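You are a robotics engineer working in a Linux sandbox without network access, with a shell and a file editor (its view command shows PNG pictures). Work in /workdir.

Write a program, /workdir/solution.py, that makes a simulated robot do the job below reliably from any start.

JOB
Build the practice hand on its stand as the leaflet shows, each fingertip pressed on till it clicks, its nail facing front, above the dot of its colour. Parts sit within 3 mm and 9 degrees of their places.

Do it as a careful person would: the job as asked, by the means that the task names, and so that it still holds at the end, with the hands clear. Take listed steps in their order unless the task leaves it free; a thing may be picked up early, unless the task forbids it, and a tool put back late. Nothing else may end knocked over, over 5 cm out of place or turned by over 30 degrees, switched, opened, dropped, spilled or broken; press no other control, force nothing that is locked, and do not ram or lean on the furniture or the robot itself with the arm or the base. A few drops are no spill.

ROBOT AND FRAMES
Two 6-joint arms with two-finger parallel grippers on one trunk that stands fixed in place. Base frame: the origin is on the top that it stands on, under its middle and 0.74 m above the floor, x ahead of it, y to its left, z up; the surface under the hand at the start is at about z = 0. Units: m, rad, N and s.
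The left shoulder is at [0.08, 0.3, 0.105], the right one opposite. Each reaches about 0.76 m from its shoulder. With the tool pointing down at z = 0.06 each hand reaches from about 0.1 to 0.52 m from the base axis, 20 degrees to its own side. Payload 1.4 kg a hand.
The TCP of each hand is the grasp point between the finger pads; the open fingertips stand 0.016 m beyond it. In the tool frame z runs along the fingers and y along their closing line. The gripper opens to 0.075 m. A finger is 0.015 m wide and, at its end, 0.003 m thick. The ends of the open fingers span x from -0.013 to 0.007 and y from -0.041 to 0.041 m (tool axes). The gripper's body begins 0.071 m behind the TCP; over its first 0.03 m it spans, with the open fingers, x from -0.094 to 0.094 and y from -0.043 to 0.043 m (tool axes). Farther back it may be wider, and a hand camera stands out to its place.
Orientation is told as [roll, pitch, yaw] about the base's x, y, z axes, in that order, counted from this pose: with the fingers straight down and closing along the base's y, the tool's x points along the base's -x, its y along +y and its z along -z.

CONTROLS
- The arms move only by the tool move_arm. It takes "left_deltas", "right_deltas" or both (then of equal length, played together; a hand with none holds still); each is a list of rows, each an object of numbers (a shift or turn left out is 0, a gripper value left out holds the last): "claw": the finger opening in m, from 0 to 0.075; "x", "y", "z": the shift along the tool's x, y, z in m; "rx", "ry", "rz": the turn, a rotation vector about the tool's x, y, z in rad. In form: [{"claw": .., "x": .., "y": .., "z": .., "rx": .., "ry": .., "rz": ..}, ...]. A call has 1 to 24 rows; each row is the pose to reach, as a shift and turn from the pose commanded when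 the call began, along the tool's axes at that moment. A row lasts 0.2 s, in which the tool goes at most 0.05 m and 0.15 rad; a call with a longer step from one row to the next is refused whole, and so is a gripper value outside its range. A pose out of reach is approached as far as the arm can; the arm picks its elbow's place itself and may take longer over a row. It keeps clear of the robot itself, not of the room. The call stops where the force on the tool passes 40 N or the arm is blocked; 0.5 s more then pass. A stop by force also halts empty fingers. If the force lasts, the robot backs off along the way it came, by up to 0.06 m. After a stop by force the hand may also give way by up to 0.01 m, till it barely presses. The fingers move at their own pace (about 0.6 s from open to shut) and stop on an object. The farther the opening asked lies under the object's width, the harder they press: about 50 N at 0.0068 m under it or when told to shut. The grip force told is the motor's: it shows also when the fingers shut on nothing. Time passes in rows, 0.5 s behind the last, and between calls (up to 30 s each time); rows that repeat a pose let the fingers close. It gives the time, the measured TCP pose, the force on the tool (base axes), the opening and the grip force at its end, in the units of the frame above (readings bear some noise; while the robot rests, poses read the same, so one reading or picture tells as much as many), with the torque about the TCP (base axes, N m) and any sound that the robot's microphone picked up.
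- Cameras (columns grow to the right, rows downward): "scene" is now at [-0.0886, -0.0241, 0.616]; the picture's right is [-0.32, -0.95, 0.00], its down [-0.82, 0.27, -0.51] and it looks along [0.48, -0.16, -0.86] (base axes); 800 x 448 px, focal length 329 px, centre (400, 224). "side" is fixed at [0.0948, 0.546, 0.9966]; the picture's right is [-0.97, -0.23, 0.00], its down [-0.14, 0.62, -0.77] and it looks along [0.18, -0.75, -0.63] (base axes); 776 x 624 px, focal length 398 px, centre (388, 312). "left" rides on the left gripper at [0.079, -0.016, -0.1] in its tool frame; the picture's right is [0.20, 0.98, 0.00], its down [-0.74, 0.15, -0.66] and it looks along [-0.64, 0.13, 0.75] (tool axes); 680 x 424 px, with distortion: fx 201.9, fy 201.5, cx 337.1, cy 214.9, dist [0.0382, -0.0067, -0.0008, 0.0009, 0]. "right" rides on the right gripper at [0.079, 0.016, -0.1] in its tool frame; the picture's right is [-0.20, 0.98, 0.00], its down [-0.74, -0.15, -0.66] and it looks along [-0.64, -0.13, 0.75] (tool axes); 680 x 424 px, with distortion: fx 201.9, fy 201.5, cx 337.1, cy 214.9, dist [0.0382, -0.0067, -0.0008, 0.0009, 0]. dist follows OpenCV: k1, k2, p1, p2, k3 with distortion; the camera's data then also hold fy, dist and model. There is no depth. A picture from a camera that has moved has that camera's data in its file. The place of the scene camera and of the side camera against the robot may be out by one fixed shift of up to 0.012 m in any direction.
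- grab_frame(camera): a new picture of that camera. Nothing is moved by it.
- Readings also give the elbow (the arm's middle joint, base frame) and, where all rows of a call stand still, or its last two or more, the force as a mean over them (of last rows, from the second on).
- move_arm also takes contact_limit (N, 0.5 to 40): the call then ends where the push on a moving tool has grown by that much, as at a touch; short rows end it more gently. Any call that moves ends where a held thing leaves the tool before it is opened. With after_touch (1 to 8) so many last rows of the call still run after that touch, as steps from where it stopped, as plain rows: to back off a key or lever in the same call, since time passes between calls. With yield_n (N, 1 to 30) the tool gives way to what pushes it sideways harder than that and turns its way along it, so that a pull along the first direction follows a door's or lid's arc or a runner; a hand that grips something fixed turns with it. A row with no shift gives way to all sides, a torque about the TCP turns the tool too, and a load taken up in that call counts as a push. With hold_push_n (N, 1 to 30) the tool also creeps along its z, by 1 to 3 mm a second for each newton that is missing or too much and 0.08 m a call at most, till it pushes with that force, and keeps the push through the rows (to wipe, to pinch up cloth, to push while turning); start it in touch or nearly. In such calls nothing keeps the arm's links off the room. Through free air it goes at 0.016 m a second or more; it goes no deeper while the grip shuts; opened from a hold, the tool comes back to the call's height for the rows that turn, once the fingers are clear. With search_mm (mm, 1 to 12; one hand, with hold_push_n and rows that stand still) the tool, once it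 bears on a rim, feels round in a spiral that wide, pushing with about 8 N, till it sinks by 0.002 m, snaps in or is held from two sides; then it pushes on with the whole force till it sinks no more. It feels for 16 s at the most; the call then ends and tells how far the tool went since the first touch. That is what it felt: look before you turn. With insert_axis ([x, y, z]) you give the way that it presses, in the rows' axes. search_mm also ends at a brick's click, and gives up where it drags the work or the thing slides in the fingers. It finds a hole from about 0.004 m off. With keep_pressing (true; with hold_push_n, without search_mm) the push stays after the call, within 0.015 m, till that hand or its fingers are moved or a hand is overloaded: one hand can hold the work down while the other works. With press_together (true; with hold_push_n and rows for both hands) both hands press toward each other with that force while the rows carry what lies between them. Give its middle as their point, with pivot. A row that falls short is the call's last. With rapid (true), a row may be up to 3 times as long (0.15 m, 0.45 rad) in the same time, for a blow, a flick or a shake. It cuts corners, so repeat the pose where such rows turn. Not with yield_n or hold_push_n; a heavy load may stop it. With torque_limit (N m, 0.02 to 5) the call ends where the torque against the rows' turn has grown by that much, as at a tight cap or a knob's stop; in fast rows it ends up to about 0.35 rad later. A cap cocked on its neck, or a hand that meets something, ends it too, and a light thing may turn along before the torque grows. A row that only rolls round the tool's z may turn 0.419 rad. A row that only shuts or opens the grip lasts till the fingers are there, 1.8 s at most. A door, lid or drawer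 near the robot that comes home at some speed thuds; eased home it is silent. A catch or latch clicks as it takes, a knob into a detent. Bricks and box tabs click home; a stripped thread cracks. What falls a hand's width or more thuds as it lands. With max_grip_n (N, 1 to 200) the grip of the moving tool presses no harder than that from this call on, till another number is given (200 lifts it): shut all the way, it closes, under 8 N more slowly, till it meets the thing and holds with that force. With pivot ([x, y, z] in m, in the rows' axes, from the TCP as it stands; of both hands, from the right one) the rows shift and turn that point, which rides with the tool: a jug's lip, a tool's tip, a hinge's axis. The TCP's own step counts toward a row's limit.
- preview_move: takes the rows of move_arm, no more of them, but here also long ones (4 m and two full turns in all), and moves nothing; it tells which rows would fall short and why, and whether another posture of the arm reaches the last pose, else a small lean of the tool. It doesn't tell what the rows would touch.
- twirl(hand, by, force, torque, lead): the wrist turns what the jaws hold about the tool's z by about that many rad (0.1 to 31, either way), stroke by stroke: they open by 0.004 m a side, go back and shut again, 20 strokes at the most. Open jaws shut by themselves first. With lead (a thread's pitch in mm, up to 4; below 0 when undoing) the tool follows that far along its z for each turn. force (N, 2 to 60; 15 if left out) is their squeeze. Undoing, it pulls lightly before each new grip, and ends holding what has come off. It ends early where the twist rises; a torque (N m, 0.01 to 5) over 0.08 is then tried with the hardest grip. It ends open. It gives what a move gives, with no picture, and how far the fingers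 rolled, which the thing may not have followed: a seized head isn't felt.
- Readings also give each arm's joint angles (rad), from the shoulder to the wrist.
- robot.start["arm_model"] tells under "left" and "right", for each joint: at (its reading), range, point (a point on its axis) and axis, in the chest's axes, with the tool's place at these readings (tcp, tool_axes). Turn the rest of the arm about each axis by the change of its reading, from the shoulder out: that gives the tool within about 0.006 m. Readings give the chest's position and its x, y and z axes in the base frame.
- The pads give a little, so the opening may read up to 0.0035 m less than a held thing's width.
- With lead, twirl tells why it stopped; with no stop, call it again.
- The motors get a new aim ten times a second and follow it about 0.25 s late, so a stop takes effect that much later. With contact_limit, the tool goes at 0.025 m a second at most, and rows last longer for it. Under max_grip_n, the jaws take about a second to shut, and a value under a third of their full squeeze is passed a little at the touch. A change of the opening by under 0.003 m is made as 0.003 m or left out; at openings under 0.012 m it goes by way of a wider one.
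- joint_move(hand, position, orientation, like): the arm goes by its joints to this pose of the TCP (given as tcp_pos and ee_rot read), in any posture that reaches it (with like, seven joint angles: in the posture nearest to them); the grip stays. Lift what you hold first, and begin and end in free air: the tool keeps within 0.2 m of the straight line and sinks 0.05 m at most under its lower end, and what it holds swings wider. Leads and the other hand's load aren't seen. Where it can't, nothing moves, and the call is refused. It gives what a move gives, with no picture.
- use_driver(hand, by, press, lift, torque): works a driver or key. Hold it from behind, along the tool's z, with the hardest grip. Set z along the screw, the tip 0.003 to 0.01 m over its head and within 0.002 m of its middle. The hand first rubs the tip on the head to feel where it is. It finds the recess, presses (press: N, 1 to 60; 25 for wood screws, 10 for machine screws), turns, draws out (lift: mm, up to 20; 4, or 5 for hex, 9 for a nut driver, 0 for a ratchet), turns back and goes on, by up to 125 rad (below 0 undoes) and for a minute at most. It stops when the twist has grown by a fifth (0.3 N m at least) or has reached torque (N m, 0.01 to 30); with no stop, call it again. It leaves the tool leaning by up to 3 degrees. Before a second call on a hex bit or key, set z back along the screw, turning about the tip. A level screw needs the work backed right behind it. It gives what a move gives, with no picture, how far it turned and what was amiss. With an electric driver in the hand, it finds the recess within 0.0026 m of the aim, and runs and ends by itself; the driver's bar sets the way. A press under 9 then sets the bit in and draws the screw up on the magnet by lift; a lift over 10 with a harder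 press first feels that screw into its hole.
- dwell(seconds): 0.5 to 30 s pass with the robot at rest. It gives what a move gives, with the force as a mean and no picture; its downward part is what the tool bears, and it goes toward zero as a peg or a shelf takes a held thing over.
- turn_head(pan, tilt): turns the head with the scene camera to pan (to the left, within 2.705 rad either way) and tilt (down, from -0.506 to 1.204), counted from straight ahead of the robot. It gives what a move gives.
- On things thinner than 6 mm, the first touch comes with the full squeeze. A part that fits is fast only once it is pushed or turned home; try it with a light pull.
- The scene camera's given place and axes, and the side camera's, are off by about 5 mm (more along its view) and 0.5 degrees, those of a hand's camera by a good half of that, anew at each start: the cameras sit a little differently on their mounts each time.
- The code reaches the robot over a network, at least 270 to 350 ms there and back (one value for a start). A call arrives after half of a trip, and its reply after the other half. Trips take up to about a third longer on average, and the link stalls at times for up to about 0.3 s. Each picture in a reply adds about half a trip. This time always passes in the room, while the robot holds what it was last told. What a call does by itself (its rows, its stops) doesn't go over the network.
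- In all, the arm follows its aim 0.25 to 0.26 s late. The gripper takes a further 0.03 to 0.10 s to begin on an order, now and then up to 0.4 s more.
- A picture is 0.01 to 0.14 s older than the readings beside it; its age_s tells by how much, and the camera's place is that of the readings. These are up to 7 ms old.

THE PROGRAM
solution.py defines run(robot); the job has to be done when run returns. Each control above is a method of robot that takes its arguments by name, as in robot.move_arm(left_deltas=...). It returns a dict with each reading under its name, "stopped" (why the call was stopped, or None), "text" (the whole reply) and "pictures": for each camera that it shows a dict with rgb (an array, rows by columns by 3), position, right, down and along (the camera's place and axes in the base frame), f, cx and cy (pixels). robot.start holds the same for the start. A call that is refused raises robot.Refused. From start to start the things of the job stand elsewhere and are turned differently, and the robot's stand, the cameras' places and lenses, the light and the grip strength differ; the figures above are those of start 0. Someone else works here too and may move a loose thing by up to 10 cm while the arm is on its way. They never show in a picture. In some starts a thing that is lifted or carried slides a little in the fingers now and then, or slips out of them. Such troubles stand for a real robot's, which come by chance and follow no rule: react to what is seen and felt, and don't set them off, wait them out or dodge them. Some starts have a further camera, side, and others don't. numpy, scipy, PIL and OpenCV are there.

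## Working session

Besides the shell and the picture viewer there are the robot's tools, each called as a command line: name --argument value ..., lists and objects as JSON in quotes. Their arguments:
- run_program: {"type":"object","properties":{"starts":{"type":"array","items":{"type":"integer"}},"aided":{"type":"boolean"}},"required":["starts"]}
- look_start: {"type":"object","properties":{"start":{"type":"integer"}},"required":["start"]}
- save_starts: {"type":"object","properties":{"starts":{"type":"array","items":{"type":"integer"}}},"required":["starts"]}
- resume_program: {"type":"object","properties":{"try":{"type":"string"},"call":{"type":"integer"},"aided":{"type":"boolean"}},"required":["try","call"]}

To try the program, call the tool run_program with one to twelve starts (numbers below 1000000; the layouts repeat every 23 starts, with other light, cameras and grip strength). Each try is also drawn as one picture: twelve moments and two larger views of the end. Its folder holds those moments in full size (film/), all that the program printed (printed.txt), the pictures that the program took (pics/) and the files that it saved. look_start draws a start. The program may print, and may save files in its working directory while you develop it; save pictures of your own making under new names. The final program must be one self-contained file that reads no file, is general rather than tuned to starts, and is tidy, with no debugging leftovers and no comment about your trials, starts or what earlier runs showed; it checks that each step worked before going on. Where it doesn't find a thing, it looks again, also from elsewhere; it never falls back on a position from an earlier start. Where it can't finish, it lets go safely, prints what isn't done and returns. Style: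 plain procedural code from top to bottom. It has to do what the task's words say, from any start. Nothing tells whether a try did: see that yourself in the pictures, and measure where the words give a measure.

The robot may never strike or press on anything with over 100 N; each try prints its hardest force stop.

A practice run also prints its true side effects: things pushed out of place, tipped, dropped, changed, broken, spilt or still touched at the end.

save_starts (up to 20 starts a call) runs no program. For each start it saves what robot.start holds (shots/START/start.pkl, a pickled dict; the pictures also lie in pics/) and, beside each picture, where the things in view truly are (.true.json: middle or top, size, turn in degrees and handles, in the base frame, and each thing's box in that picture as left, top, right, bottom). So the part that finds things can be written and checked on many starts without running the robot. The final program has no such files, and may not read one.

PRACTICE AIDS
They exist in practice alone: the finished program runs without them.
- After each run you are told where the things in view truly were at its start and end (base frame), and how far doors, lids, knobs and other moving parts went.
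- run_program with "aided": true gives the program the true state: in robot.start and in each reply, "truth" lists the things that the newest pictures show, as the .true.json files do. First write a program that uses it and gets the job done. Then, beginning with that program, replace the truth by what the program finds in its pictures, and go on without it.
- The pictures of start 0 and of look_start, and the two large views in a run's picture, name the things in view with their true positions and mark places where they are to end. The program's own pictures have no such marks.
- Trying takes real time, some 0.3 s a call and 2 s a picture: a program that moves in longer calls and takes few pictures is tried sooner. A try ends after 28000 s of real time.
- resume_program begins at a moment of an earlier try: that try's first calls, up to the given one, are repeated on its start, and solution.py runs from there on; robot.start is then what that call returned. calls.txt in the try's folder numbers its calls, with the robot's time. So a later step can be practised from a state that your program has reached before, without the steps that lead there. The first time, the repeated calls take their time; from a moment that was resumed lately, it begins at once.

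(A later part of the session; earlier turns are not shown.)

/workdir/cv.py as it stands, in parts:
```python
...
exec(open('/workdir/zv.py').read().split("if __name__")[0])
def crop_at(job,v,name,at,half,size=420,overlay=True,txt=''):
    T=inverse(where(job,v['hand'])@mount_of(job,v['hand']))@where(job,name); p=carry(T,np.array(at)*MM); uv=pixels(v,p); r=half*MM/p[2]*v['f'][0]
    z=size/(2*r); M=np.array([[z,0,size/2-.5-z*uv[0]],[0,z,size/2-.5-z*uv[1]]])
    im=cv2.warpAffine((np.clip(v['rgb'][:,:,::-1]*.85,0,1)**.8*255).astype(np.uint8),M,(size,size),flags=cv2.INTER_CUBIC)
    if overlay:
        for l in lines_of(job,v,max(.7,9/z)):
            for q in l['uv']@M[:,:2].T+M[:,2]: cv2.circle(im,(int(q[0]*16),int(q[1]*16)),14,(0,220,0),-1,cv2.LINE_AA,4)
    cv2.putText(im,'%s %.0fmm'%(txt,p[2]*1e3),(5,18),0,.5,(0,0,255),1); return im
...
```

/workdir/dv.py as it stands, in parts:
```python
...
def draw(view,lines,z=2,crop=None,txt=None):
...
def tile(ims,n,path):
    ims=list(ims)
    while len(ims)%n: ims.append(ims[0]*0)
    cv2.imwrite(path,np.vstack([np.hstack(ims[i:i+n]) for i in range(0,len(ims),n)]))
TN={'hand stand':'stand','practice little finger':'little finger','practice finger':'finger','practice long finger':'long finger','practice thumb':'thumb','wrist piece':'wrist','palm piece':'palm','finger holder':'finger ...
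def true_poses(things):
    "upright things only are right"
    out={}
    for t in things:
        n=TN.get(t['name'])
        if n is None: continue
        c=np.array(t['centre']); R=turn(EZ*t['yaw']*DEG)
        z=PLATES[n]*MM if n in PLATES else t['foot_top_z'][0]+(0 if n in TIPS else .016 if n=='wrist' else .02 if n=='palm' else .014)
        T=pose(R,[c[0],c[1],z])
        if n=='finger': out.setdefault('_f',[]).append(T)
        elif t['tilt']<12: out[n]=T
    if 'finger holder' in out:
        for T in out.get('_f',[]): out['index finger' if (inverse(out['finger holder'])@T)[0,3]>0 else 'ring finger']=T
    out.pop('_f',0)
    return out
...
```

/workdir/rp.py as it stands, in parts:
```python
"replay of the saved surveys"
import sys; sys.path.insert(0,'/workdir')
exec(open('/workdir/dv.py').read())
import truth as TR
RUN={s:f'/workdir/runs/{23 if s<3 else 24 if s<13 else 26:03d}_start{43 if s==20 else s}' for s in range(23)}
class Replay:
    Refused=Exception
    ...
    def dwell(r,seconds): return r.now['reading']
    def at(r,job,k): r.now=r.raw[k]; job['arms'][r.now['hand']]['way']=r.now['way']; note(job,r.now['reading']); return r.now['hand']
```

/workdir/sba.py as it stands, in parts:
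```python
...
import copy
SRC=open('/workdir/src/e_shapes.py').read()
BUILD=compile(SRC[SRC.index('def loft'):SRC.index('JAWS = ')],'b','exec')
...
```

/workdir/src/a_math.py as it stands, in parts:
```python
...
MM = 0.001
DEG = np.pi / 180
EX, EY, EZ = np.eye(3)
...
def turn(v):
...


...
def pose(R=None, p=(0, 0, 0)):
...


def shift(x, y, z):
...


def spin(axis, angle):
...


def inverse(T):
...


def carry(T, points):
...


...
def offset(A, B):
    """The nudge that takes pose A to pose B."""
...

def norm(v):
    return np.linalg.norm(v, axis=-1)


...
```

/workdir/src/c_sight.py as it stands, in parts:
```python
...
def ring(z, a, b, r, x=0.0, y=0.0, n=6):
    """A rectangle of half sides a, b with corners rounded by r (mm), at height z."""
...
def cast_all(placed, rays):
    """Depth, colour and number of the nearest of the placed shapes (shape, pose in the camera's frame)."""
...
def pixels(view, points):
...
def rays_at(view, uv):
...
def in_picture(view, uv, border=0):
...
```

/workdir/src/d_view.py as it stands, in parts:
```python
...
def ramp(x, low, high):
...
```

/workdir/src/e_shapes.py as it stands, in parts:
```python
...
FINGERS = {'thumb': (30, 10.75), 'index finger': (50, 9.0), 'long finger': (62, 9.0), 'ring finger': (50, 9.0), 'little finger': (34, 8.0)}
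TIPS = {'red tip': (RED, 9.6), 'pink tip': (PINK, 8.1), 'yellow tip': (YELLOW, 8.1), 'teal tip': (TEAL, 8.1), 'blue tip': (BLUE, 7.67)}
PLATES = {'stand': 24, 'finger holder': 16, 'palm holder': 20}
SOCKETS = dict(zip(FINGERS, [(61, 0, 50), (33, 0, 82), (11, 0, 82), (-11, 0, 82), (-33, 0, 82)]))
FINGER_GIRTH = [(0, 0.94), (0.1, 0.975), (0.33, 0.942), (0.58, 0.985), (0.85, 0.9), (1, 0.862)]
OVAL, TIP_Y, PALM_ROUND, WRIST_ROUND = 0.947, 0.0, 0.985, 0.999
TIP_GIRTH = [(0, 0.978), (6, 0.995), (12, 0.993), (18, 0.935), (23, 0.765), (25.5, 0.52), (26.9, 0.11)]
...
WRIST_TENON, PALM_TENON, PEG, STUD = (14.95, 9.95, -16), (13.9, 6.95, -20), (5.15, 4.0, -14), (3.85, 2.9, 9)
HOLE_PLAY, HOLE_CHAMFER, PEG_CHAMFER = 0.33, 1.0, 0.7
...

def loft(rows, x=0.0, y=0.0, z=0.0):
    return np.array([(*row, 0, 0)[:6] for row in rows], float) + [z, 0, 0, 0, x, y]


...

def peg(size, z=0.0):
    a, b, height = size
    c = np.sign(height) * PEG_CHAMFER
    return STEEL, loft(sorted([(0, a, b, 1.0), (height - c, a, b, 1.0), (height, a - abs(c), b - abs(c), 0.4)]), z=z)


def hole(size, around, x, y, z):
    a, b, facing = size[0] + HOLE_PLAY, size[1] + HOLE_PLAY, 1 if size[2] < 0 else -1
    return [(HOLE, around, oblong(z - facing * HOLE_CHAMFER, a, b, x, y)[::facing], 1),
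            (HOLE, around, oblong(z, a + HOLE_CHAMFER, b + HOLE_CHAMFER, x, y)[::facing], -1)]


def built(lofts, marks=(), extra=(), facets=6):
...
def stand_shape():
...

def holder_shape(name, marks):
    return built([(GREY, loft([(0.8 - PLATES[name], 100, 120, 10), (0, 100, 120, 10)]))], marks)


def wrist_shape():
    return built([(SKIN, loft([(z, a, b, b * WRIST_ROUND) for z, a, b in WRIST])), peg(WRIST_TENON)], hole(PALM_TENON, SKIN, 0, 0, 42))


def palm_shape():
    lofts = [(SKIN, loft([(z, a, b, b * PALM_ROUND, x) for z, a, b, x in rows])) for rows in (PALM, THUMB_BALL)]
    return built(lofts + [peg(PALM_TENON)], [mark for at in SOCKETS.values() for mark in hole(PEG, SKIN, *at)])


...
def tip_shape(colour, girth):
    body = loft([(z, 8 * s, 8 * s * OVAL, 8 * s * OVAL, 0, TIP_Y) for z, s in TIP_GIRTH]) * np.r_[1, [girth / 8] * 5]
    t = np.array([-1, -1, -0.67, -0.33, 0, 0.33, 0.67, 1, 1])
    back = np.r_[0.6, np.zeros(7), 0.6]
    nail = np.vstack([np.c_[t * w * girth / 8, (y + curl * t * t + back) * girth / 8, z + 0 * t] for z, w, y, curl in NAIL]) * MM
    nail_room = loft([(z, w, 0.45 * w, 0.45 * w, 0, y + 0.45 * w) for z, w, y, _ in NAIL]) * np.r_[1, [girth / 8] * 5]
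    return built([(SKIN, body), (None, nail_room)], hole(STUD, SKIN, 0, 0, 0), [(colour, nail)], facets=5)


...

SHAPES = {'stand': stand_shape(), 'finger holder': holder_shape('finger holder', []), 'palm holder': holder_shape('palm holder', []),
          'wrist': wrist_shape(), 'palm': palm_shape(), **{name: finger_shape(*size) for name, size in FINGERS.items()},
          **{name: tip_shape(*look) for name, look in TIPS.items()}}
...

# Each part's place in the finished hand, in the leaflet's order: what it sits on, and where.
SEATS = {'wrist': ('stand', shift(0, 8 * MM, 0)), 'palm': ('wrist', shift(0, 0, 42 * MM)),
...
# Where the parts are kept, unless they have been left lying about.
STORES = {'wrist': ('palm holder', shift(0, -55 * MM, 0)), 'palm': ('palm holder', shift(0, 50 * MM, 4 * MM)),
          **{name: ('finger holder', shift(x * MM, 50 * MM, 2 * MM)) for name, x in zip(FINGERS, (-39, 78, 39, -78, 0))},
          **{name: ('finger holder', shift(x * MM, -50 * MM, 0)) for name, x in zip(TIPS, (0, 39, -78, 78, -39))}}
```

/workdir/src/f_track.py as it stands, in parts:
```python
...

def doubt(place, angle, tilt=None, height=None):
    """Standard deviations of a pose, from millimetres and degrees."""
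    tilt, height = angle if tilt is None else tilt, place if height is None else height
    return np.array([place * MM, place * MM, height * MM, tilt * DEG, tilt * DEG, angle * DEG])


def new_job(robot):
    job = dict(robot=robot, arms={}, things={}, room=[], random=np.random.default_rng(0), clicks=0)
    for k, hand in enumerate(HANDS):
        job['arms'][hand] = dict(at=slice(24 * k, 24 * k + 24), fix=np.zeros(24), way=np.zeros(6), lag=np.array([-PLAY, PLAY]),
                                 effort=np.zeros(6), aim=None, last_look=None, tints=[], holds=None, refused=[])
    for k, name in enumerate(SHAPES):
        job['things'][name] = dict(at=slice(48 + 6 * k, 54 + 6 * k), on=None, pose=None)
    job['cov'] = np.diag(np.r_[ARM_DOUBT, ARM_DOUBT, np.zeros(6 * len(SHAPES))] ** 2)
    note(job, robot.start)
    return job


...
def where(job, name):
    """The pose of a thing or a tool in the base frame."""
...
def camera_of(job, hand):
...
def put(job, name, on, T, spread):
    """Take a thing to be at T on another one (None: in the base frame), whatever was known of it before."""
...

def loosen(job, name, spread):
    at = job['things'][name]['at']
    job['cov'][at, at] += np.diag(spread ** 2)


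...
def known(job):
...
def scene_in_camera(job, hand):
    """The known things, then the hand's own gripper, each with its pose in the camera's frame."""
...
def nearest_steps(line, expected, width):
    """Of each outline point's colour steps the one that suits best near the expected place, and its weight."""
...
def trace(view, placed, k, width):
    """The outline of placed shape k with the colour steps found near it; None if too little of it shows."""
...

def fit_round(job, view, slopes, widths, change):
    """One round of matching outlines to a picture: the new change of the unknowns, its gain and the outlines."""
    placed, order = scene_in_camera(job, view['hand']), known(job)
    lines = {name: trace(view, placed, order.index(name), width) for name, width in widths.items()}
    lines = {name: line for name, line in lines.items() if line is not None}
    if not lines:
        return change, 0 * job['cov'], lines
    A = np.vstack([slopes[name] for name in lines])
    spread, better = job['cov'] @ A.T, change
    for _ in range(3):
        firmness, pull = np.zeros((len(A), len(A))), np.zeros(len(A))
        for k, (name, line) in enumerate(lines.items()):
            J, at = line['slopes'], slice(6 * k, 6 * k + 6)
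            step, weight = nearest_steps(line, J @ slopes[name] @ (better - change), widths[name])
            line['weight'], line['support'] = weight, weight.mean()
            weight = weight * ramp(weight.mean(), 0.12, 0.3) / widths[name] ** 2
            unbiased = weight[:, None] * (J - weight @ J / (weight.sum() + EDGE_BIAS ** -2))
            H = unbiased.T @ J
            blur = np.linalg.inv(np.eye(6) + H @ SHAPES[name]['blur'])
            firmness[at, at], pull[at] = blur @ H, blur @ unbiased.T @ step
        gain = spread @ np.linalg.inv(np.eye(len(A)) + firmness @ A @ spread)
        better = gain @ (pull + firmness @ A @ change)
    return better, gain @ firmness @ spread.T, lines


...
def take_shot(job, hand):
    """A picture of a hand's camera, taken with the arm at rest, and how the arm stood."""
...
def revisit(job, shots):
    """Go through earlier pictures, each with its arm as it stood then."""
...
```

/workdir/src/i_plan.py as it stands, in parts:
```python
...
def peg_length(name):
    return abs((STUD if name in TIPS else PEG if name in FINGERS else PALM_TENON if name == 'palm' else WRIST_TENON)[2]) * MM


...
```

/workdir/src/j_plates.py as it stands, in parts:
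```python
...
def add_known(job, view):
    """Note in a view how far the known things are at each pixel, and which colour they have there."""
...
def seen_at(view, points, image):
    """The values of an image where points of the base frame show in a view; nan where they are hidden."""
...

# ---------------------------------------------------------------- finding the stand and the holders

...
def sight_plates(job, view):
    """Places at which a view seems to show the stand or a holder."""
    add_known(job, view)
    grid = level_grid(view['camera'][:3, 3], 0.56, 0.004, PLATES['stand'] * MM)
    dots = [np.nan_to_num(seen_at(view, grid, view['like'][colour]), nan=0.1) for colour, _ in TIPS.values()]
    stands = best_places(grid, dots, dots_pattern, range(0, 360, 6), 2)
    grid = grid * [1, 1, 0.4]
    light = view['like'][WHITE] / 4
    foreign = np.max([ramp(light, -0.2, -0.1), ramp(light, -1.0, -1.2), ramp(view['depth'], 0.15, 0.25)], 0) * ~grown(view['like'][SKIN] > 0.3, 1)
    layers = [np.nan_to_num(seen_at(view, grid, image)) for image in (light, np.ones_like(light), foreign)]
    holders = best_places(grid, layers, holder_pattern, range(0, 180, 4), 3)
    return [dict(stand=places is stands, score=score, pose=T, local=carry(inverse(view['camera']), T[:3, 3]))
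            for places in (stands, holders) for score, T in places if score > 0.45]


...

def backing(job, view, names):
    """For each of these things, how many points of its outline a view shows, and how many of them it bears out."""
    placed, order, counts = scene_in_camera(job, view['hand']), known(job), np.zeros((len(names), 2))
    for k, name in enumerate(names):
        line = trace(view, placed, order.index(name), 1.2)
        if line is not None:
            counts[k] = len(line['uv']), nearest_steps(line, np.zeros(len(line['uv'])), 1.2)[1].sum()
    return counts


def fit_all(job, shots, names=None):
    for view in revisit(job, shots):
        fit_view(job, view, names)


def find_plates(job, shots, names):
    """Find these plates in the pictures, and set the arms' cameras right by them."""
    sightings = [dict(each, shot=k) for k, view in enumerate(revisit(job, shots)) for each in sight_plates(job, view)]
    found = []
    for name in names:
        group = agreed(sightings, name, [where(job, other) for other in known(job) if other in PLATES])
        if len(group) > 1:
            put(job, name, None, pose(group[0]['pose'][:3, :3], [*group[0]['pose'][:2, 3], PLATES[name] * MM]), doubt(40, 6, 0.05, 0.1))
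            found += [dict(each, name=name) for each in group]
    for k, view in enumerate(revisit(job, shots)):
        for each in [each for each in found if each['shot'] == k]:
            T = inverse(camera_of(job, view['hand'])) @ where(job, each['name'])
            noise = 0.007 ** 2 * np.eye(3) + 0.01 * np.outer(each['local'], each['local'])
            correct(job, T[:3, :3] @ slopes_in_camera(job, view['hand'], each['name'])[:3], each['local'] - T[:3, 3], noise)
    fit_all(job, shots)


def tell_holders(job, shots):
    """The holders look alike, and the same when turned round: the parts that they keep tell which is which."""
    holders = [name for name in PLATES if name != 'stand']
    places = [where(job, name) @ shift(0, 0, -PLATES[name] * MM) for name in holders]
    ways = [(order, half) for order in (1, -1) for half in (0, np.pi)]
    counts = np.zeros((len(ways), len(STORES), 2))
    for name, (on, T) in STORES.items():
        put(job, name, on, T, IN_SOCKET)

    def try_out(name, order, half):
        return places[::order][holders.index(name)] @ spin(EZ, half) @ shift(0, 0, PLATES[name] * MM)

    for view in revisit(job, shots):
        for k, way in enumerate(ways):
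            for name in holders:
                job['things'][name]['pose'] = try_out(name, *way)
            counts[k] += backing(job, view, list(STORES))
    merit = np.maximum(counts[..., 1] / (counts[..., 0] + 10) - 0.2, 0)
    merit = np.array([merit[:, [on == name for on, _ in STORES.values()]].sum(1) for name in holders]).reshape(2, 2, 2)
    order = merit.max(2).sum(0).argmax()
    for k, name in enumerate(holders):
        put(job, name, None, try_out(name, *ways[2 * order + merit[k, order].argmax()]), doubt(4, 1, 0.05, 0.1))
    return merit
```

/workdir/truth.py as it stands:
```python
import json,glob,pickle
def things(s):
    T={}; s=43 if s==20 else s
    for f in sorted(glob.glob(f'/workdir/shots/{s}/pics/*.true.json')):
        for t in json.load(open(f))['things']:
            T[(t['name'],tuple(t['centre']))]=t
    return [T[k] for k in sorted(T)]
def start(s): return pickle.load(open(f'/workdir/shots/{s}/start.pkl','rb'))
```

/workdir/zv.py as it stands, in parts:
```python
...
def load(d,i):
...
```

View /workdir/v/t.jpg

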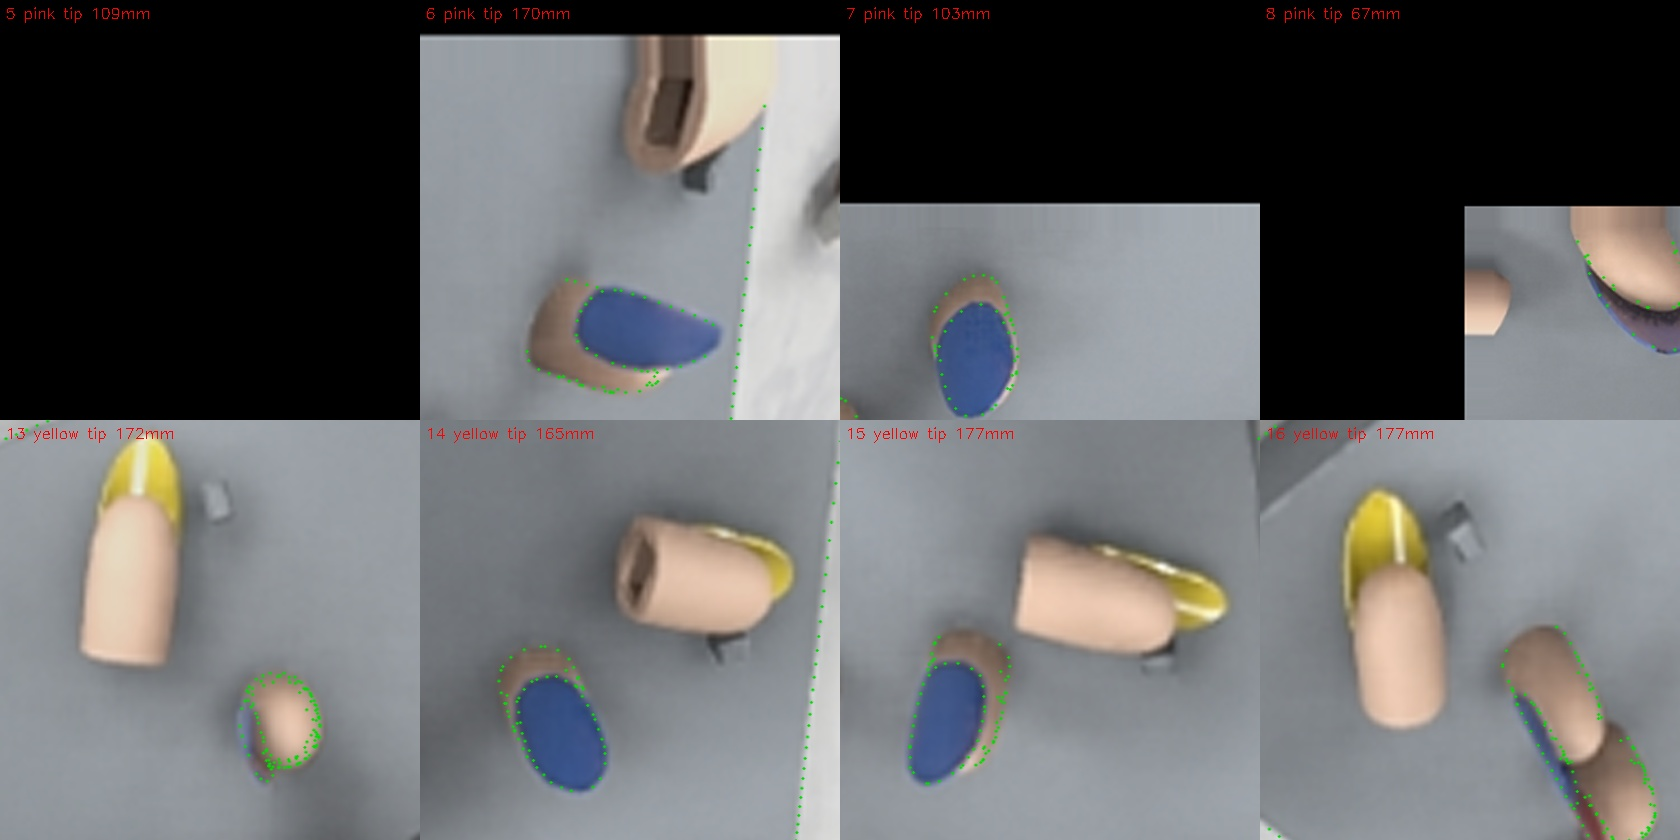

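```bash
cd /workdir; export OMP_NUM_THREADS=1 OPENBLAS_NUM_THREADS=1; python - <<'E'
s=open('src/e_shapes.py').read()
s=s.replace("OVAL, TIP_Y, PALM_ROUND, WRIST_ROUND = 0.947, 0.0, 0.985, 0.999","OVAL = 0.947")
s=s.replace("b * WRIST_ROUND","b * 0.999").replace("b * PALM_ROUND","b * 0.985").replace("8 * s * OVAL, 0, TIP_Y)","8 * s * OVAL)")
i=s.index("# Each part's place in the finished hand"); places=s[i:]; s=s[:i].rstrip('\n')+'\n'
places=places.replace("shift(0, 50 * MM, 4 * MM)","shift(-12.6 * MM, 50 * MM, 4 * MM)")
s=s.replace("\n\ndef loft(","\n"+places+"\n\ndef loft(",1)
s=s.replace('''def holder_shape(name, marks):
    return built([(GREY, loft([(0.8 - PLATES[name], 100, 120, 10), (0, 100, 120, 10)]))], marks)
''','''def holder_shape(name):
    kept = {part: T[:2, 3] / MM for part, (on, T) in STORES.items() if on == name}
    pins = [(GREY, loft([(0, 2.6, 1.8, 0.5), (7, 2.6, 1.8, 0.5)], *at)) for part, at in kept.items() if part in TIPS]
    holes = [mark for part, at in kept.items() if part not in TIPS for mark in hole(peg_of(part), GREY, *at, 0)]
    return built([(GREY, loft([(0.8 - PLATES[name], 100, 120, 10), (0, 100, 120, 10)]))] + pins, holes)
''')
s=s.replace("holder_shape('finger holder', [])","holder_shape('finger holder')").replace("holder_shape('palm holder', [])","holder_shape('palm holder')")
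s=s.replace("def peg(size, z=0.0):","def peg_of(name):\n    return STUD if name in TIPS else PEG if name in FINGERS else PALM_TENON if name == 'palm' else WRIST_TENON\n\n\ndef peg(size, z=0.0):")
open('src/e_shapes.py','w').write(s)
s=open('src/i_plan.py').read()
s=s.replace("abs((STUD if name in TIPS else PEG if name in FINGERS else PALM_TENON if name == 'palm' else WRIST_TENON)[2])","abs(peg_of(name)[2])")
open('src/i_plan.py','w').write(s)
s=open('dv.py').read()
s=s.replace("        if n=='finger': out","        if n=='palm': T=T@shift(-0.0126,0,0)\n        if n=='finger': out")
open('dv.py','w').write(s)
s=open('cv.py').read()
s=s.replace("def crop_at(job,v,name,at,half,size=420,overlay=True,txt=''):\n","def crop_at(job,v,name,at,half,size=420,overlay=True,txt=''):\n    if name is None: name,at=None,np.array(at)\n")
open('cv.py','w').write(s)
E
cat > t9.py <<'E'
exec(open('/workdir/cv.py').read().split("\nif __name__=='__main__':\n    d=sys.argv[1]; ims=[]; ov")[0])
ims=[]
for d,n,at,half in(('runs/024_start8','palm holder',(0,-55,0),24),('runs/026_start14','palm holder',(-12.6,50,0),24),('runs/024_start9','finger holder',(-39,50,0),12),('runs/026_start14','finger holder',(-39,50,0),12),('runs/024_start5','finger holder',(-78,-50,3),12)):
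    c=[]
    for f in sorted(glob.glob(d+'/views/*.pkl')):
        job,v,r=load(d,int(f[-7:-4])); p=carry(inverse(camera_of(job,v['hand']))@where(job,n),np.array(at)*MM); uv=pixels(v,p[None])
        if p[2]>.02 and in_picture(v,uv,15)[0] and cast_all(scene_in_camera(job,v['hand']),rays_at(v,uv))[0][0]>p[2]-.012: c.append((p[2],job,v))
    for _,job,v in sorted(c,key=lambda x:x[0])[:2]: ims.append(crop_at(job,v,n,at,half,330))
tile(ims,5,'v/t.jpg')
E
python t9.py
```

```text
(no output)
```

View /workdir/v/t.jpg

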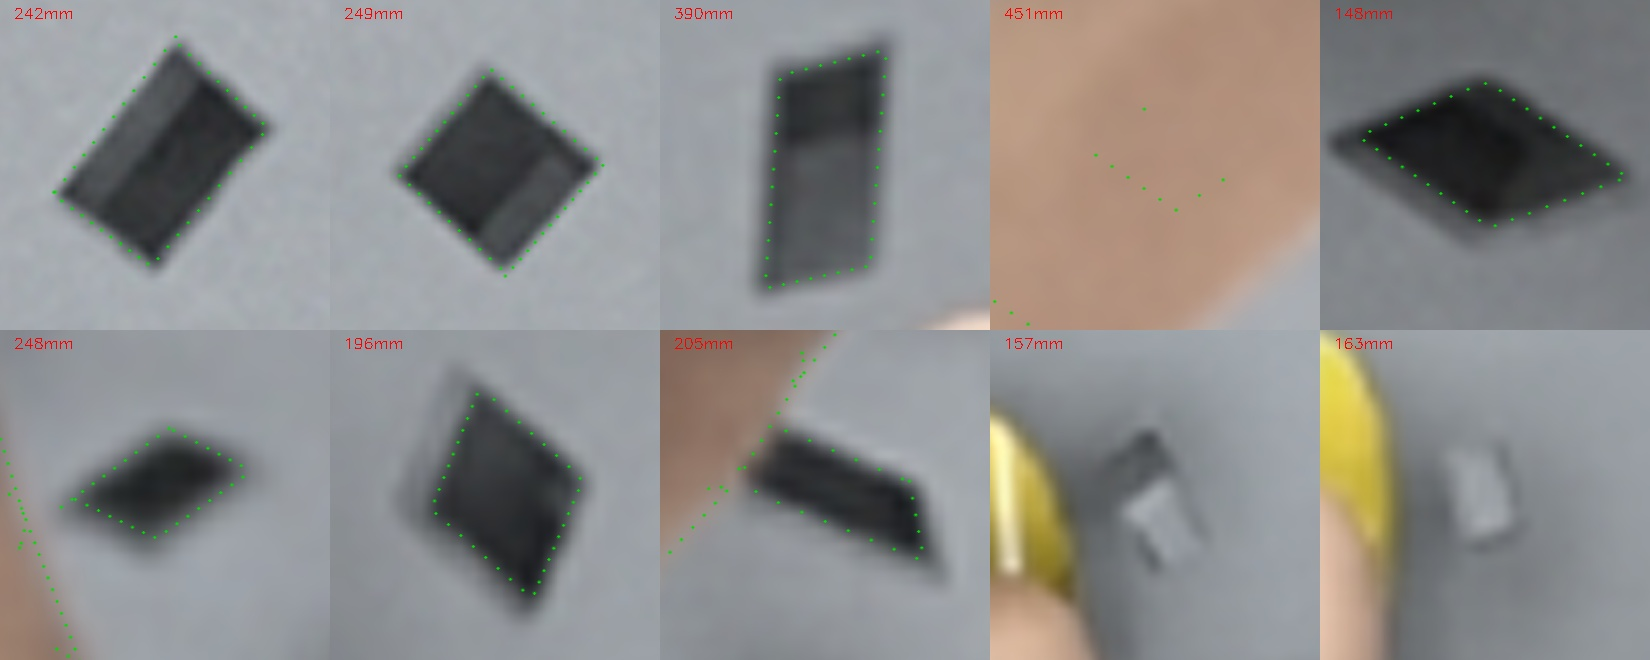

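```bash
cd /workdir; export OMP_NUM_THREADS=1 OPENBLAS_NUM_THREADS=1; python - <<'E'
s=open('src/e_shapes.py').read()
s=s.replace('''def hole(size, around, x, y, z):
    a, b, facing = size[0] + HOLE_PLAY, size[1] + HOLE_PLAY, 1 if size[2] < 0 else -1
''','''def hole(size, around, x, y, z):
    play = 2 * HOLE_PLAY if around == GREY else HOLE_PLAY
    a, b, facing = size[0] + play, size[1] + play, 1 if size[2] < 0 else -1
''')
open('src/e_shapes.py','w').write(s)
s=open('src/j_plates.py').read()
s=s[:s.index("def tell_holders")]+'''def tell_holders(job, shots):
    """The holders look alike, also when turned round: their sockets and the parts in them tell which is which."""
    places = [where(job, name) @ shift(0, 0, -PLATES[name] * MM) for name in HOLDERS]
    tries = [(name, T @ spin(EZ, half) @ shift(0, 0, PLATES[name] * MM)) for name in HOLDERS for T in places for half in (0, np.pi)]
    counts = [0] * len(tries)
    for view in revisit(job, shots):
        gripper = scene_in_camera(job, view['hand'])[-3:]
        for k, (name, T) in enumerate(tries):
            T = inverse(view['camera']) @ T
            bare, parts = [(SHAPES[name], T)] + gripper, [(SHAPES[part], T @ S) for part, (on, S) in STORES.items() if on == name]
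            counts[k] = counts[k] + np.array([backing(view, bare, 0)] + [backing(view, parts + bare, n) for n in range(len(parts))])
    merit = np.reshape([np.maximum(share_of(each) - 0.2, 0).sum() for each in counts], (2, 2, 2))
    swapped = int(merit[0, 1].max() + merit[1, 0].max() > merit[0, 0].max() + merit[1, 1].max())
    for k, name in enumerate(HOLDERS):
        put(job, name, None, tries[4 * k + 2 * (k ^ swapped) + merit[k, k ^ swapped].argmax()][1], doubt(4, 1, 0.05, 0.1))


def find_stored(job, shots):
    """Find the parts that are in their places on the holders."""
    for name, (on, T) in STORES.items():
        put(job, name, on, T, IN_SOCKET)
    fit_all(job, shots)
    order, counts = known(job), 0
    for view in revisit(job, shots):
        placed = scene_in_camera(job, view['hand'])
        counts = counts + np.array([backing(view, placed, order.index(name)) for name in STORES])
    for name, share in zip(STORES, share_of(counts)):
        if share < 0.35:
            forget(job, name)
'''
i=s.index("def backing"); j=s.index("def fit_all")
s=s[:i]+s[j:]
open('src/j_plates.py','w').write(s)
s=open('src/f_track.py').read()
s=s.replace("def fit_round(",'''def backing(view, placed, k):
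    """How many points of a placed shape's outline a view shows, and how many of them it bears out."""
    line = trace(view, placed, k, 1.2)
    return (0, 0) if line is None else (len(line['uv']), nearest_steps(line, np.zeros(len(line['uv'])), 1.2)[1].sum())


def share_of(counts):
    return counts[..., 1] / (counts[..., 0] + 10)


def fit_round(''')
s=s.replace("def loosen(",'''def forget(job, name):
    put(job, name, None, None, np.zeros(6))


def loosen(''')
open('src/f_track.py','w').write(s)
s=open('src/e_shapes.py').read()
s=s.replace("SOCKETS = dict(","HOLDERS = ('finger holder', 'palm holder')\nSOCKETS = dict(")
open('src/e_shapes.py','w').write(s)
E
cat > t8.py <<'E'
exec(open('/workdir/rp.py').read())
os.makedirs('st',exist_ok=True)
for s in eval(sys.argv[1]):
    R=Replay(s); job=new_job(R); shots=[take_shot(job,R.at(job,k)) for k in range(12)]; t0=time.time()
    find_plates(job,shots,list(PLATES)); tell_holders(job,shots); find_stored(job,shots); TP=true_poses(TR.things(s))
    c=sum(np.array([backing(v,scene_in_camera(job,v['hand']),k) for k in range(len(known(job)))]) for v in revisit(job,shots)); sup=share_of(c)
    print(s,' '.join('%.0f/%.1f'%(norm(d[:2])*1e3,d[5]/DEG) for d in [offset(TP[n],where(job,n)) for n in PLATES]),'|',' '.join('%.0f'%(100*x) for x in sup[:3]),'min %.0f'%(100*sup[3:].min()),[n for n in STORES if n not in known(job)],'%.0fs'%(time.time()-t0),flush=True)
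    job.pop('robot'); pickle.dump((job,shots),open(f'st/{s}.pkl','wb'))
E
(python t8.py "range(12)" > v/a.txt & python t8.py "range(12,23)" > v/b.txt; wait); cat v/a.txt v/b.txt
cat > t9.py <<'E'
exec(open('/workdir/rp.py').read())
ims=[]
for s,k in((2,11),(2,6),(7,10),(19,3),(19,8),(11,2)):
    job,shots=pickle.load(open(f'st/{s}.pkl','rb'))
    for v in revisit(job,[shots[k]]):
        t=[t for t in TR.things(s) if 'leaflet' in t['name']][0]; T=inverse(v['camera'])@pose(turn(EZ*t['yaw']*DEG),[*t['centre'][:2],0])
        im=draw(v,[],1); l=np.log(cv2.GaussianBlur(v['rgb'],(0,0),1.5)); y=(l[...,0]+l[...,1])/2-l[...,2]
        for a,b in(((-210,-97,0),(210,-97,0)),((-210,97,0),(210,97,0)),((-210,97,265),(210,97,265)),((-210,-97,0),(-210,97,265)),((210,-97,0),(210,97,265))):
            P=carry(T,np.linspace(a,b,60)*MM)
            for p in pixels(v,P[P[:,2]>.02]).clip(-9,999): cv2.circle(im,(int(p[0]),int(p[1])),1,(0,200,0),-1)
        ims.append(np.vstack([im[:330],cv2.cvtColor((ramp(y,0,.15)*255).astype(np.uint8),8)[:330]])[::1]); ims[-1]=cv2.resize(ims[-1],None,fx=.8,fy=.8,interpolation=cv2.INTER_AREA)
tile(ims,3,'v/t.jpg')
E
python t9.py
```

```text
0 3/0.1 3/0.2 3/-0.4 | 83 81 77 min 61 ['wrist', 'thumb'] 12s
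1 4/0.0 6/0.0 6/-0.3 | 81 85 71 min 59 ['thumb'] 12s
2 2/-0.3 2/-0.1 2/-0.2 | 87 77 81 min 56 ['thumb'] 12s
3 3/0.1 5/-0.1 2/0.3 | 82 83 81 min 62 ['thumb', 'yellow tip', 'teal tip'] 12s
4 2/-1.3 2/-0.8 8/-1.2 | 83 82 83 min 58 ['wrist', 'thumb', 'yellow tip'] 13s
5 4/-1.2 8/-1.0 6/-1.1 | 86 87 81 min 60 ['thumb', 'pink tip', 'yellow tip'] 13s
6 3/-0.5 1/-0.4 5/-0.4 | 83 84 78 min 56 ['thumb', 'pink tip'] 12s
7 7/0.3 4/0.5 10/1.1 | 83 69 73 min 54 ['thumb'] 13s
8 6/-0.2 6/-0.2 7/-0.1 | 86 72 81 min 54 ['wrist', 'palm', 'thumb'] 13s
9 5/-0.1 7/-0.4 4/-0.4 | 75 72 87 min 54 ['wrist', 'thumb'] 13s
10 7/-0.6 10/-0.7 6/-0.6 | 79 82 71 min 51 ['palm', 'thumb', 'pink tip'] 13s
11 6/-0.2 6/0.1 5/0.4 | 83 77 73 min 56 ['wrist', 'thumb', 'teal tip'] 12s
12 15/1.4 10/1.2 22/1.4 | 78 76 85 min 54 ['thumb'] 13s
13 8/-1.1 5/-0.7 10/-1.0 | 82 87 82 min 54 ['thumb', 'yellow tip'] 12s
14 2/-0.5 2/-0.4 1/0.1 | 85 79 72 min 57 ['wrist', 'palm', 'thumb', 'teal tip'] 12s
15 10/0.7 9/0.2 12/0.1 | 86 81 69 min 58 ['wrist', 'thumb'] 13s
16 6/-0.6 6/0.3 5/-0.0 | 82 77 68 min 58 ['wrist'] 12s
17 10/0.6 8/0.3 12/1.0 | 83 76 78 min 59 ['thumb', 'yellow tip', 'blue tip'] 13s
18 2/0.7 2/0.3 2/0.6 | 82 78 75 min 53 ['thumb', 'red tip'] 12s
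19 6/-0.4 6/-0.5 9/-0.8 | 81 73 79 min 55 ['thumb'] 12s
20 5/0.6 4/0.4 7/0.7 | 88 79 79 min 60 ['palm', 'thumb'] 12s
21 4/0.5 4/0.4 6/0.3 | 83 78 87 min 58 ['thumb'] 13s
22 4/-0.1 3/0.8 6/0.7 | 83 67 73 min 54 ['thumb', 'teal tip'] 13s
```

View /workdir/v/t.jpg

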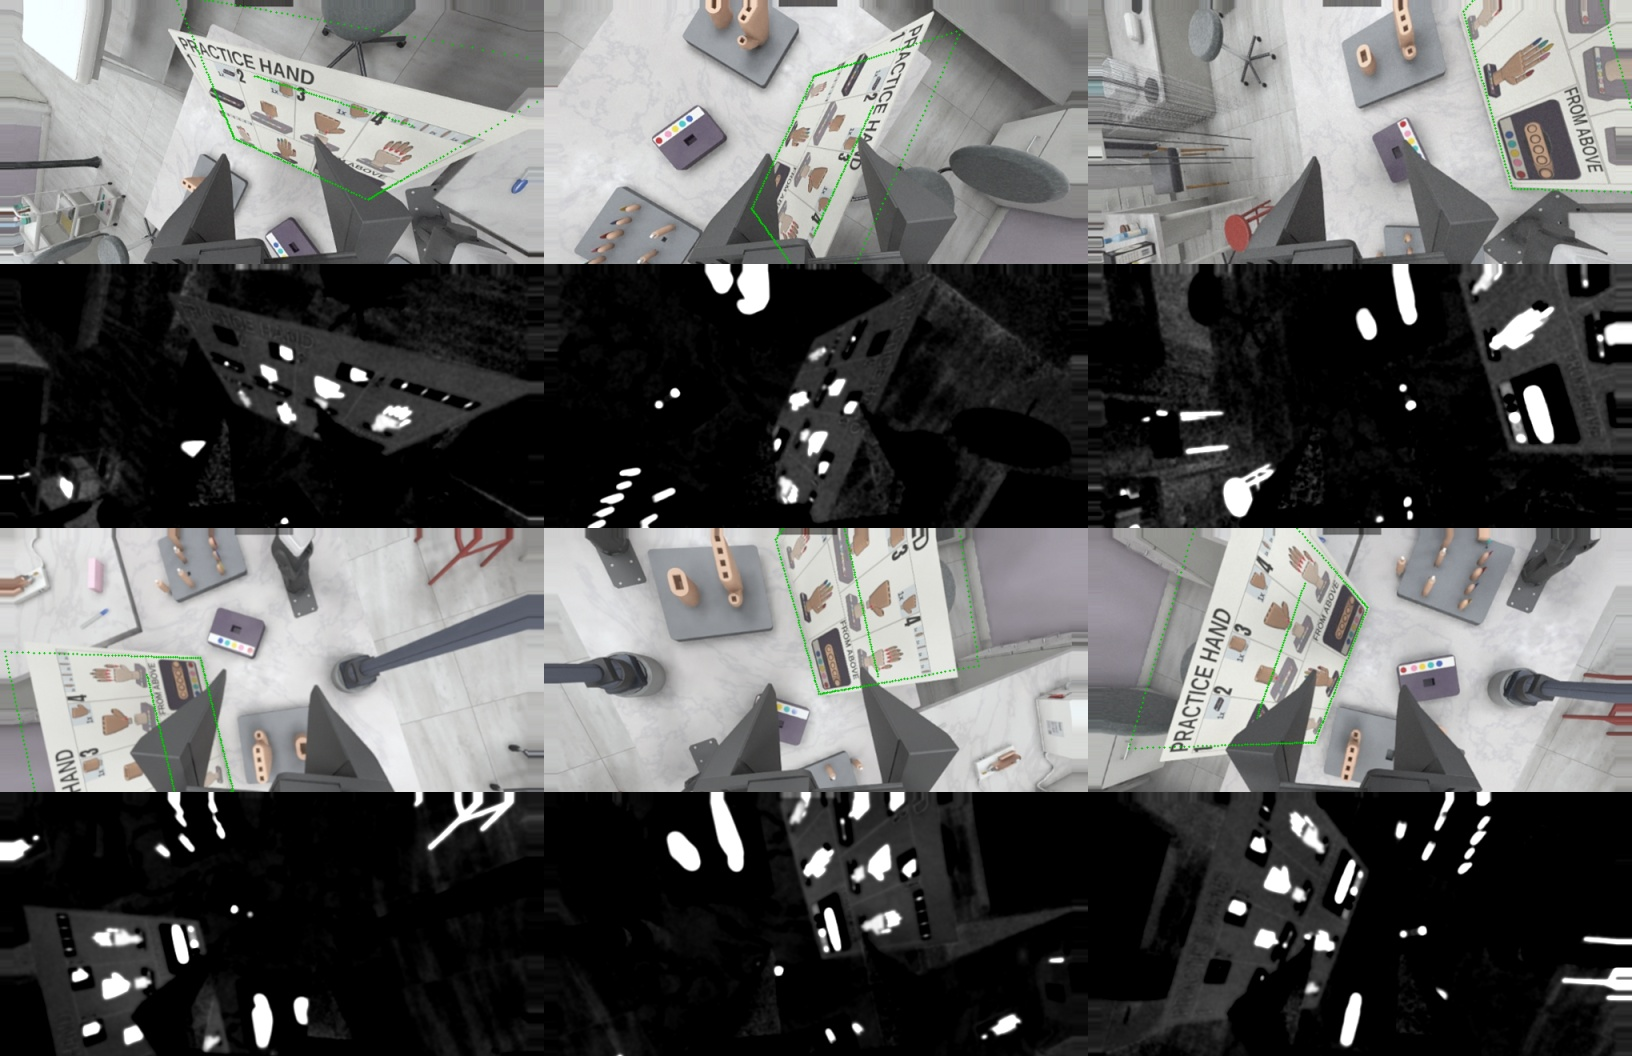

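```bash
cd /workdir; export OMP_NUM_THREADS=1 OPENBLAS_NUM_THREADS=1; cat > t9.py <<'E'
exec(open('/workdir/rp.py').read())
import warnings; warnings.simplefilter('ignore')
ims=[]
for s in (2,14):
    job,shots=pickle.load(open(f'st/{s}.pkl','rb')); V=[]
    for v in revisit(job,shots): add_known(job,v); V.append(v)
    t=[t for t in TR.things(s) if 'leaflet' in t['name']][0]; T=pose(turn(EZ*t['yaw']*DEG),[*t['centre'][:2],0])
    x,z=np.meshgrid(np.arange(-240,241,1.),np.arange(290,-10.5,-1))
    def tex(y0,y1,dx=0,a=0,k=1): 
        P=carry(T@spin(EZ,a),np.dstack([x+dx,y0+(y1-y0)*z/265,z])[::k,::k]*MM)
        return np.array([np.dstack([seen_at(v,P,np.ascontiguousarray(v['rgb'][...,c])) for c in range(3)]) for v in V if carry(inverse(T),v['camera'][:3,3])[1]<-.03])
    best=min((np.nanmean(np.nanstd(np.log(tex(y0,y1,0,a,5)[:,7:-4,8:-8]),0)),y0,y1,a) for y0 in range(-103,-88,3) for y1 in range(10,70,6) for a in(-.01,0,.01)); print(best)
    im=np.nan_to_num(np.nanmedian(tex(best[1],best[2],0,best[3]),0)); im=cv2.resize((np.clip(im[...,::-1]*.85,0,1)*255).astype(np.uint8),None,fx=1.6,fy=1.6)
    for gx in range(-200,201,50): cv2.putText(im,str(gx),(int((gx+240)*1.6)-12,12),0,.4,(0,0,255)); cv2.line(im,(int((gx+240)*1.6),14),(int((gx+240)*1.6),480),(0,0,255),1)
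    for gz in range(0,290,50): cv2.putText(im,str(gz),(0,int((290-gz)*1.6)),0,.4,(0,0,255)); cv2.line(im,(0,int((290-gz)*1.6)),(800,int((290-gz)*1.6)),(0,0,255),1)
    ims.append(im)
tile(ims,2,'v/t.jpg')
E
python t9.py
```

```text
(np.float32(0.018195217), -97, 46, 0)
(np.float32(0.020615019), -97, 40, -0.01)
```

View /workdir/v/t.jpg

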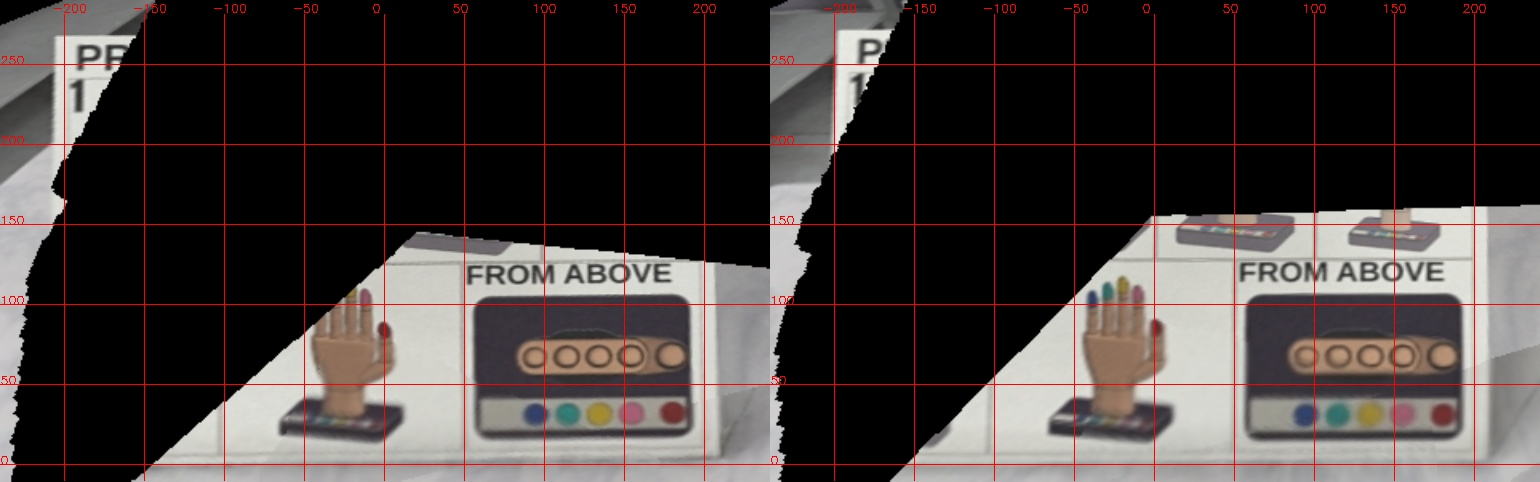

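```bash
cd /workdir; export OMP_NUM_THREADS=1 OPENBLAS_NUM_THREADS=1; python - <<'E'
s=open('src/e_shapes.py').read()
s=s.replace("PLATES = {'stand': 24, 'finger holder': 16, 'palm holder': 20}","PLATES = {'leaflet': 24, 'stand': 24, 'finger holder': 16, 'palm holder': 20}")
s=s.replace('''def holder_shape(name):''','''def on_leaflet(points):
    """Points of the sheet (x, height) on its leaning board; its drawing of the stand's dots lies where the stand has them."""
    return np.c_[points[:, 0], 0.528 * points[:, 1] - 0.040, points[:, 1]]


def leaflet_shape():
    marks = [(colour, WHITE, on_leaflet(ring(0, 8, 7, 7, x, 7)), 0) for (colour, _), x in zip(TIPS.values(), (57, 32, 12, -8.5, -29))]
    marks += [(PURPLE, WHITE, on_leaflet(ring(0, 68.5, 44.5, 9, 1.5, 37.5)), 0)]
    shape = built([(WHITE, loft([(-24, 210, 97, 1, -123, 44.4), (241, 210, 3, 1, -123, 90.4)]))], marks)
    return dict(shape, blur=np.diag(doubt(2, 1) ** 2))


def holder_shape(name):''')
s=s.replace("SHAPES = {'stand': stand_shape(),","SHAPES = {'leaflet': leaflet_shape(), 'stand': stand_shape(),")
open('src/e_shapes.py','w').write(s)
s=open('src/f_track.py').read()
i=s.index("def doubt("); j=s.index("def new_job"); d=s[i:j]; s=s[:i]+s[j:]
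open('src/f_track.py','w').write(s)
s=open('src/a_math.py').read()
s=s.replace("def norm(v):",d+"def norm(v):")
open('src/a_math.py','w').write(s)
s=open('src/j_plates.py').read()
s=s.replace('''    """Places at which a view seems to show the stand or a holder."""''','''    """Places at which a view seems to show a holder or a row of dots, with the names that they could have."""''')
i=s.index("    return [dict(stand=places is stands"); j=s.index("def fit_all")
s=s[:i]+'''    sightings = [(score, T, HOLDERS) for score, T in holders]
    for score, T in stands:
        drawn_palm = seen_at(view, carry(T, on_leaflet(np.linspace((-25, 43), (45, 43), 15) * MM)), view['like'][SKIN])
        sightings.append((score, T, ('stand', 'leaflet') if np.nan_to_num(drawn_palm).mean() > 0.3 else ('stand',)))
    return [dict(score=score, pose=T, names=names, local=carry(inverse(view['camera']), T[:3, 3])) for score, T, names in sightings if score > 0.4]


def agreed(sightings, name, taken):
    """The sightings of a plate that agree best on one place which is not taken yet."""
    sightings = [each for each in sightings if name in each['names'] and all(norm(each['pose'][:2, 3] - T[:2, 3]) > 0.11 for T in taken)]
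    fold, groups = 2 if name in HOLDERS else 1, []
    for lead in sightings:
        offsets = [offset(lead['pose'], each['pose']) for each in sightings]
        groups.append([lead] + [each for each, d in zip(sightings, offsets) if each is not lead and norm(d[:2]) < 0.085 and np.cos(fold * d[5]) > np.cos(fold * 0.3)])
    return max(groups, key=lambda group: sum(each['score'] - 0.4 for each in group) + group[0]['score'], default=[])


'''+s[j:]
s=s.replace("        if len(group) > 1:\n","        if len(group) > (name != 'leaflet'):\n")
s=s.replace("finding the stand and the holders","finding the leaflet, the stand and the holders")
open('src/j_plates.py','w').write(s)
s=open('dv.py').read()
s=s.replace("        n=TN.get(t['name'])\n","        n=TN.get(t['name'])\n        if 'leaflet' in t['name']: out['leaflet']=pose(turn(EZ*t['yaw']*DEG),[*t['centre'][:2],.024])@shift(.123,-.0444,0)\n")
open('dv.py','w').write(s)
s=open('t8.py').read()
s=s.replace("offset(TP[n],where(job,n)) for n in PLATES]","offset(TP.get(n,where(job,n)),where(job,n)) for n in PLATES]").replace("sup[:3]","sup[:4]").replace("sup[3:]","sup[4:]").replace("[n for n in STORES if n not in known(job)]","len(known(job))")
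open('t8.py','w').write(s)
E
(python t8.py "range(12)" > v/a.txt & python t8.py "range(12,23)" > v/b.txt; wait); cat v/a.txt v/b.txt
```

```text
0 0/0.0 1/0.3 3/0.3 1/-0.2 | 52 83 85 77 min 62 14 12s
1 7/-0.9 4/0.0 6/0.0 6/-0.2 | 42 81 85 71 min 59 15 12s
2 4/0.2 2/-0.3 2/-0.1 1/-0.1 | 39 87 77 82 min 56 15 12s
3 0/0.0 4/0.2 6/-0.0 2/0.4 | 54 82 83 81 min 62 13 11s
4 0/0.0 2/-1.2 2/-0.8 8/-1.2 | 54 83 82 83 min 59 13 10s
5 0/0.0 4/-1.1 7/-0.9 6/-1.0 | 48 85 88 80 min 61 13 10s
6 0/0.0 3/-0.5 1/-0.3 4/-0.3 | 14 83 83 78 min 57 14 10s
7 7/-0.9 8/0.3 5/0.4 11/1.1 | 28 79 62 75 min 53 15 10s
8 8/-0.5 6/-0.2 6/-0.2 7/-0.1 | 42 86 73 81 min 54 13 10s
9 6/-0.6 6/-0.1 8/-0.4 5/-0.3 | 40 74 72 88 min 54 14 10s
10 0/0.0 7/-0.7 10/-0.7 6/-0.7 | 20 79 81 71 min 52 13 10s
11 6/-0.4 5/-0.2 5/0.1 4/0.4 | 41 83 76 73 min 56 13 9s
12 20/1.2 18/1.7 11/1.5 27/1.8 | 44 78 75 85 min 53 15 12s
13 0/0.0 7/-1.1 4/-0.7 10/-1.0 | 29 82 87 82 min 53 14 12s
14 5/-0.0 2/-0.5 2/-0.4 1/0.1 | 36 85 79 72 min 57 12 12s
15 10/0.2 10/0.7 9/0.3 12/0.1 | 37 85 81 70 min 59 14 11s
16 8/0.2 9/-0.6 9/0.3 8/-0.1 | 33 83 75 64 min 58 15 10s
17 8/-3.0 9/0.6 7/0.3 11/0.9 | 30 83 76 77 min 60 13 10s
18 2/0.2 1/0.6 2/0.2 1/0.5 | 38 83 77 76 min 53 14 10s
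19 8/-0.6 7/-0.4 6/-0.4 9/-0.7 | 40 81 73 79 min 56 15 11s
20 4/-3.8 5/0.6 4/0.4 7/0.6 | 33 88 79 79 min 60 14 10s
21 0/0.0 4/0.4 4/0.4 6/0.3 | 43 83 78 87 min 59 15 10s
22 4/-2.0 5/-0.2 3/0.7 6/0.7 | 32 83 67 74 min 54 14 10s
```

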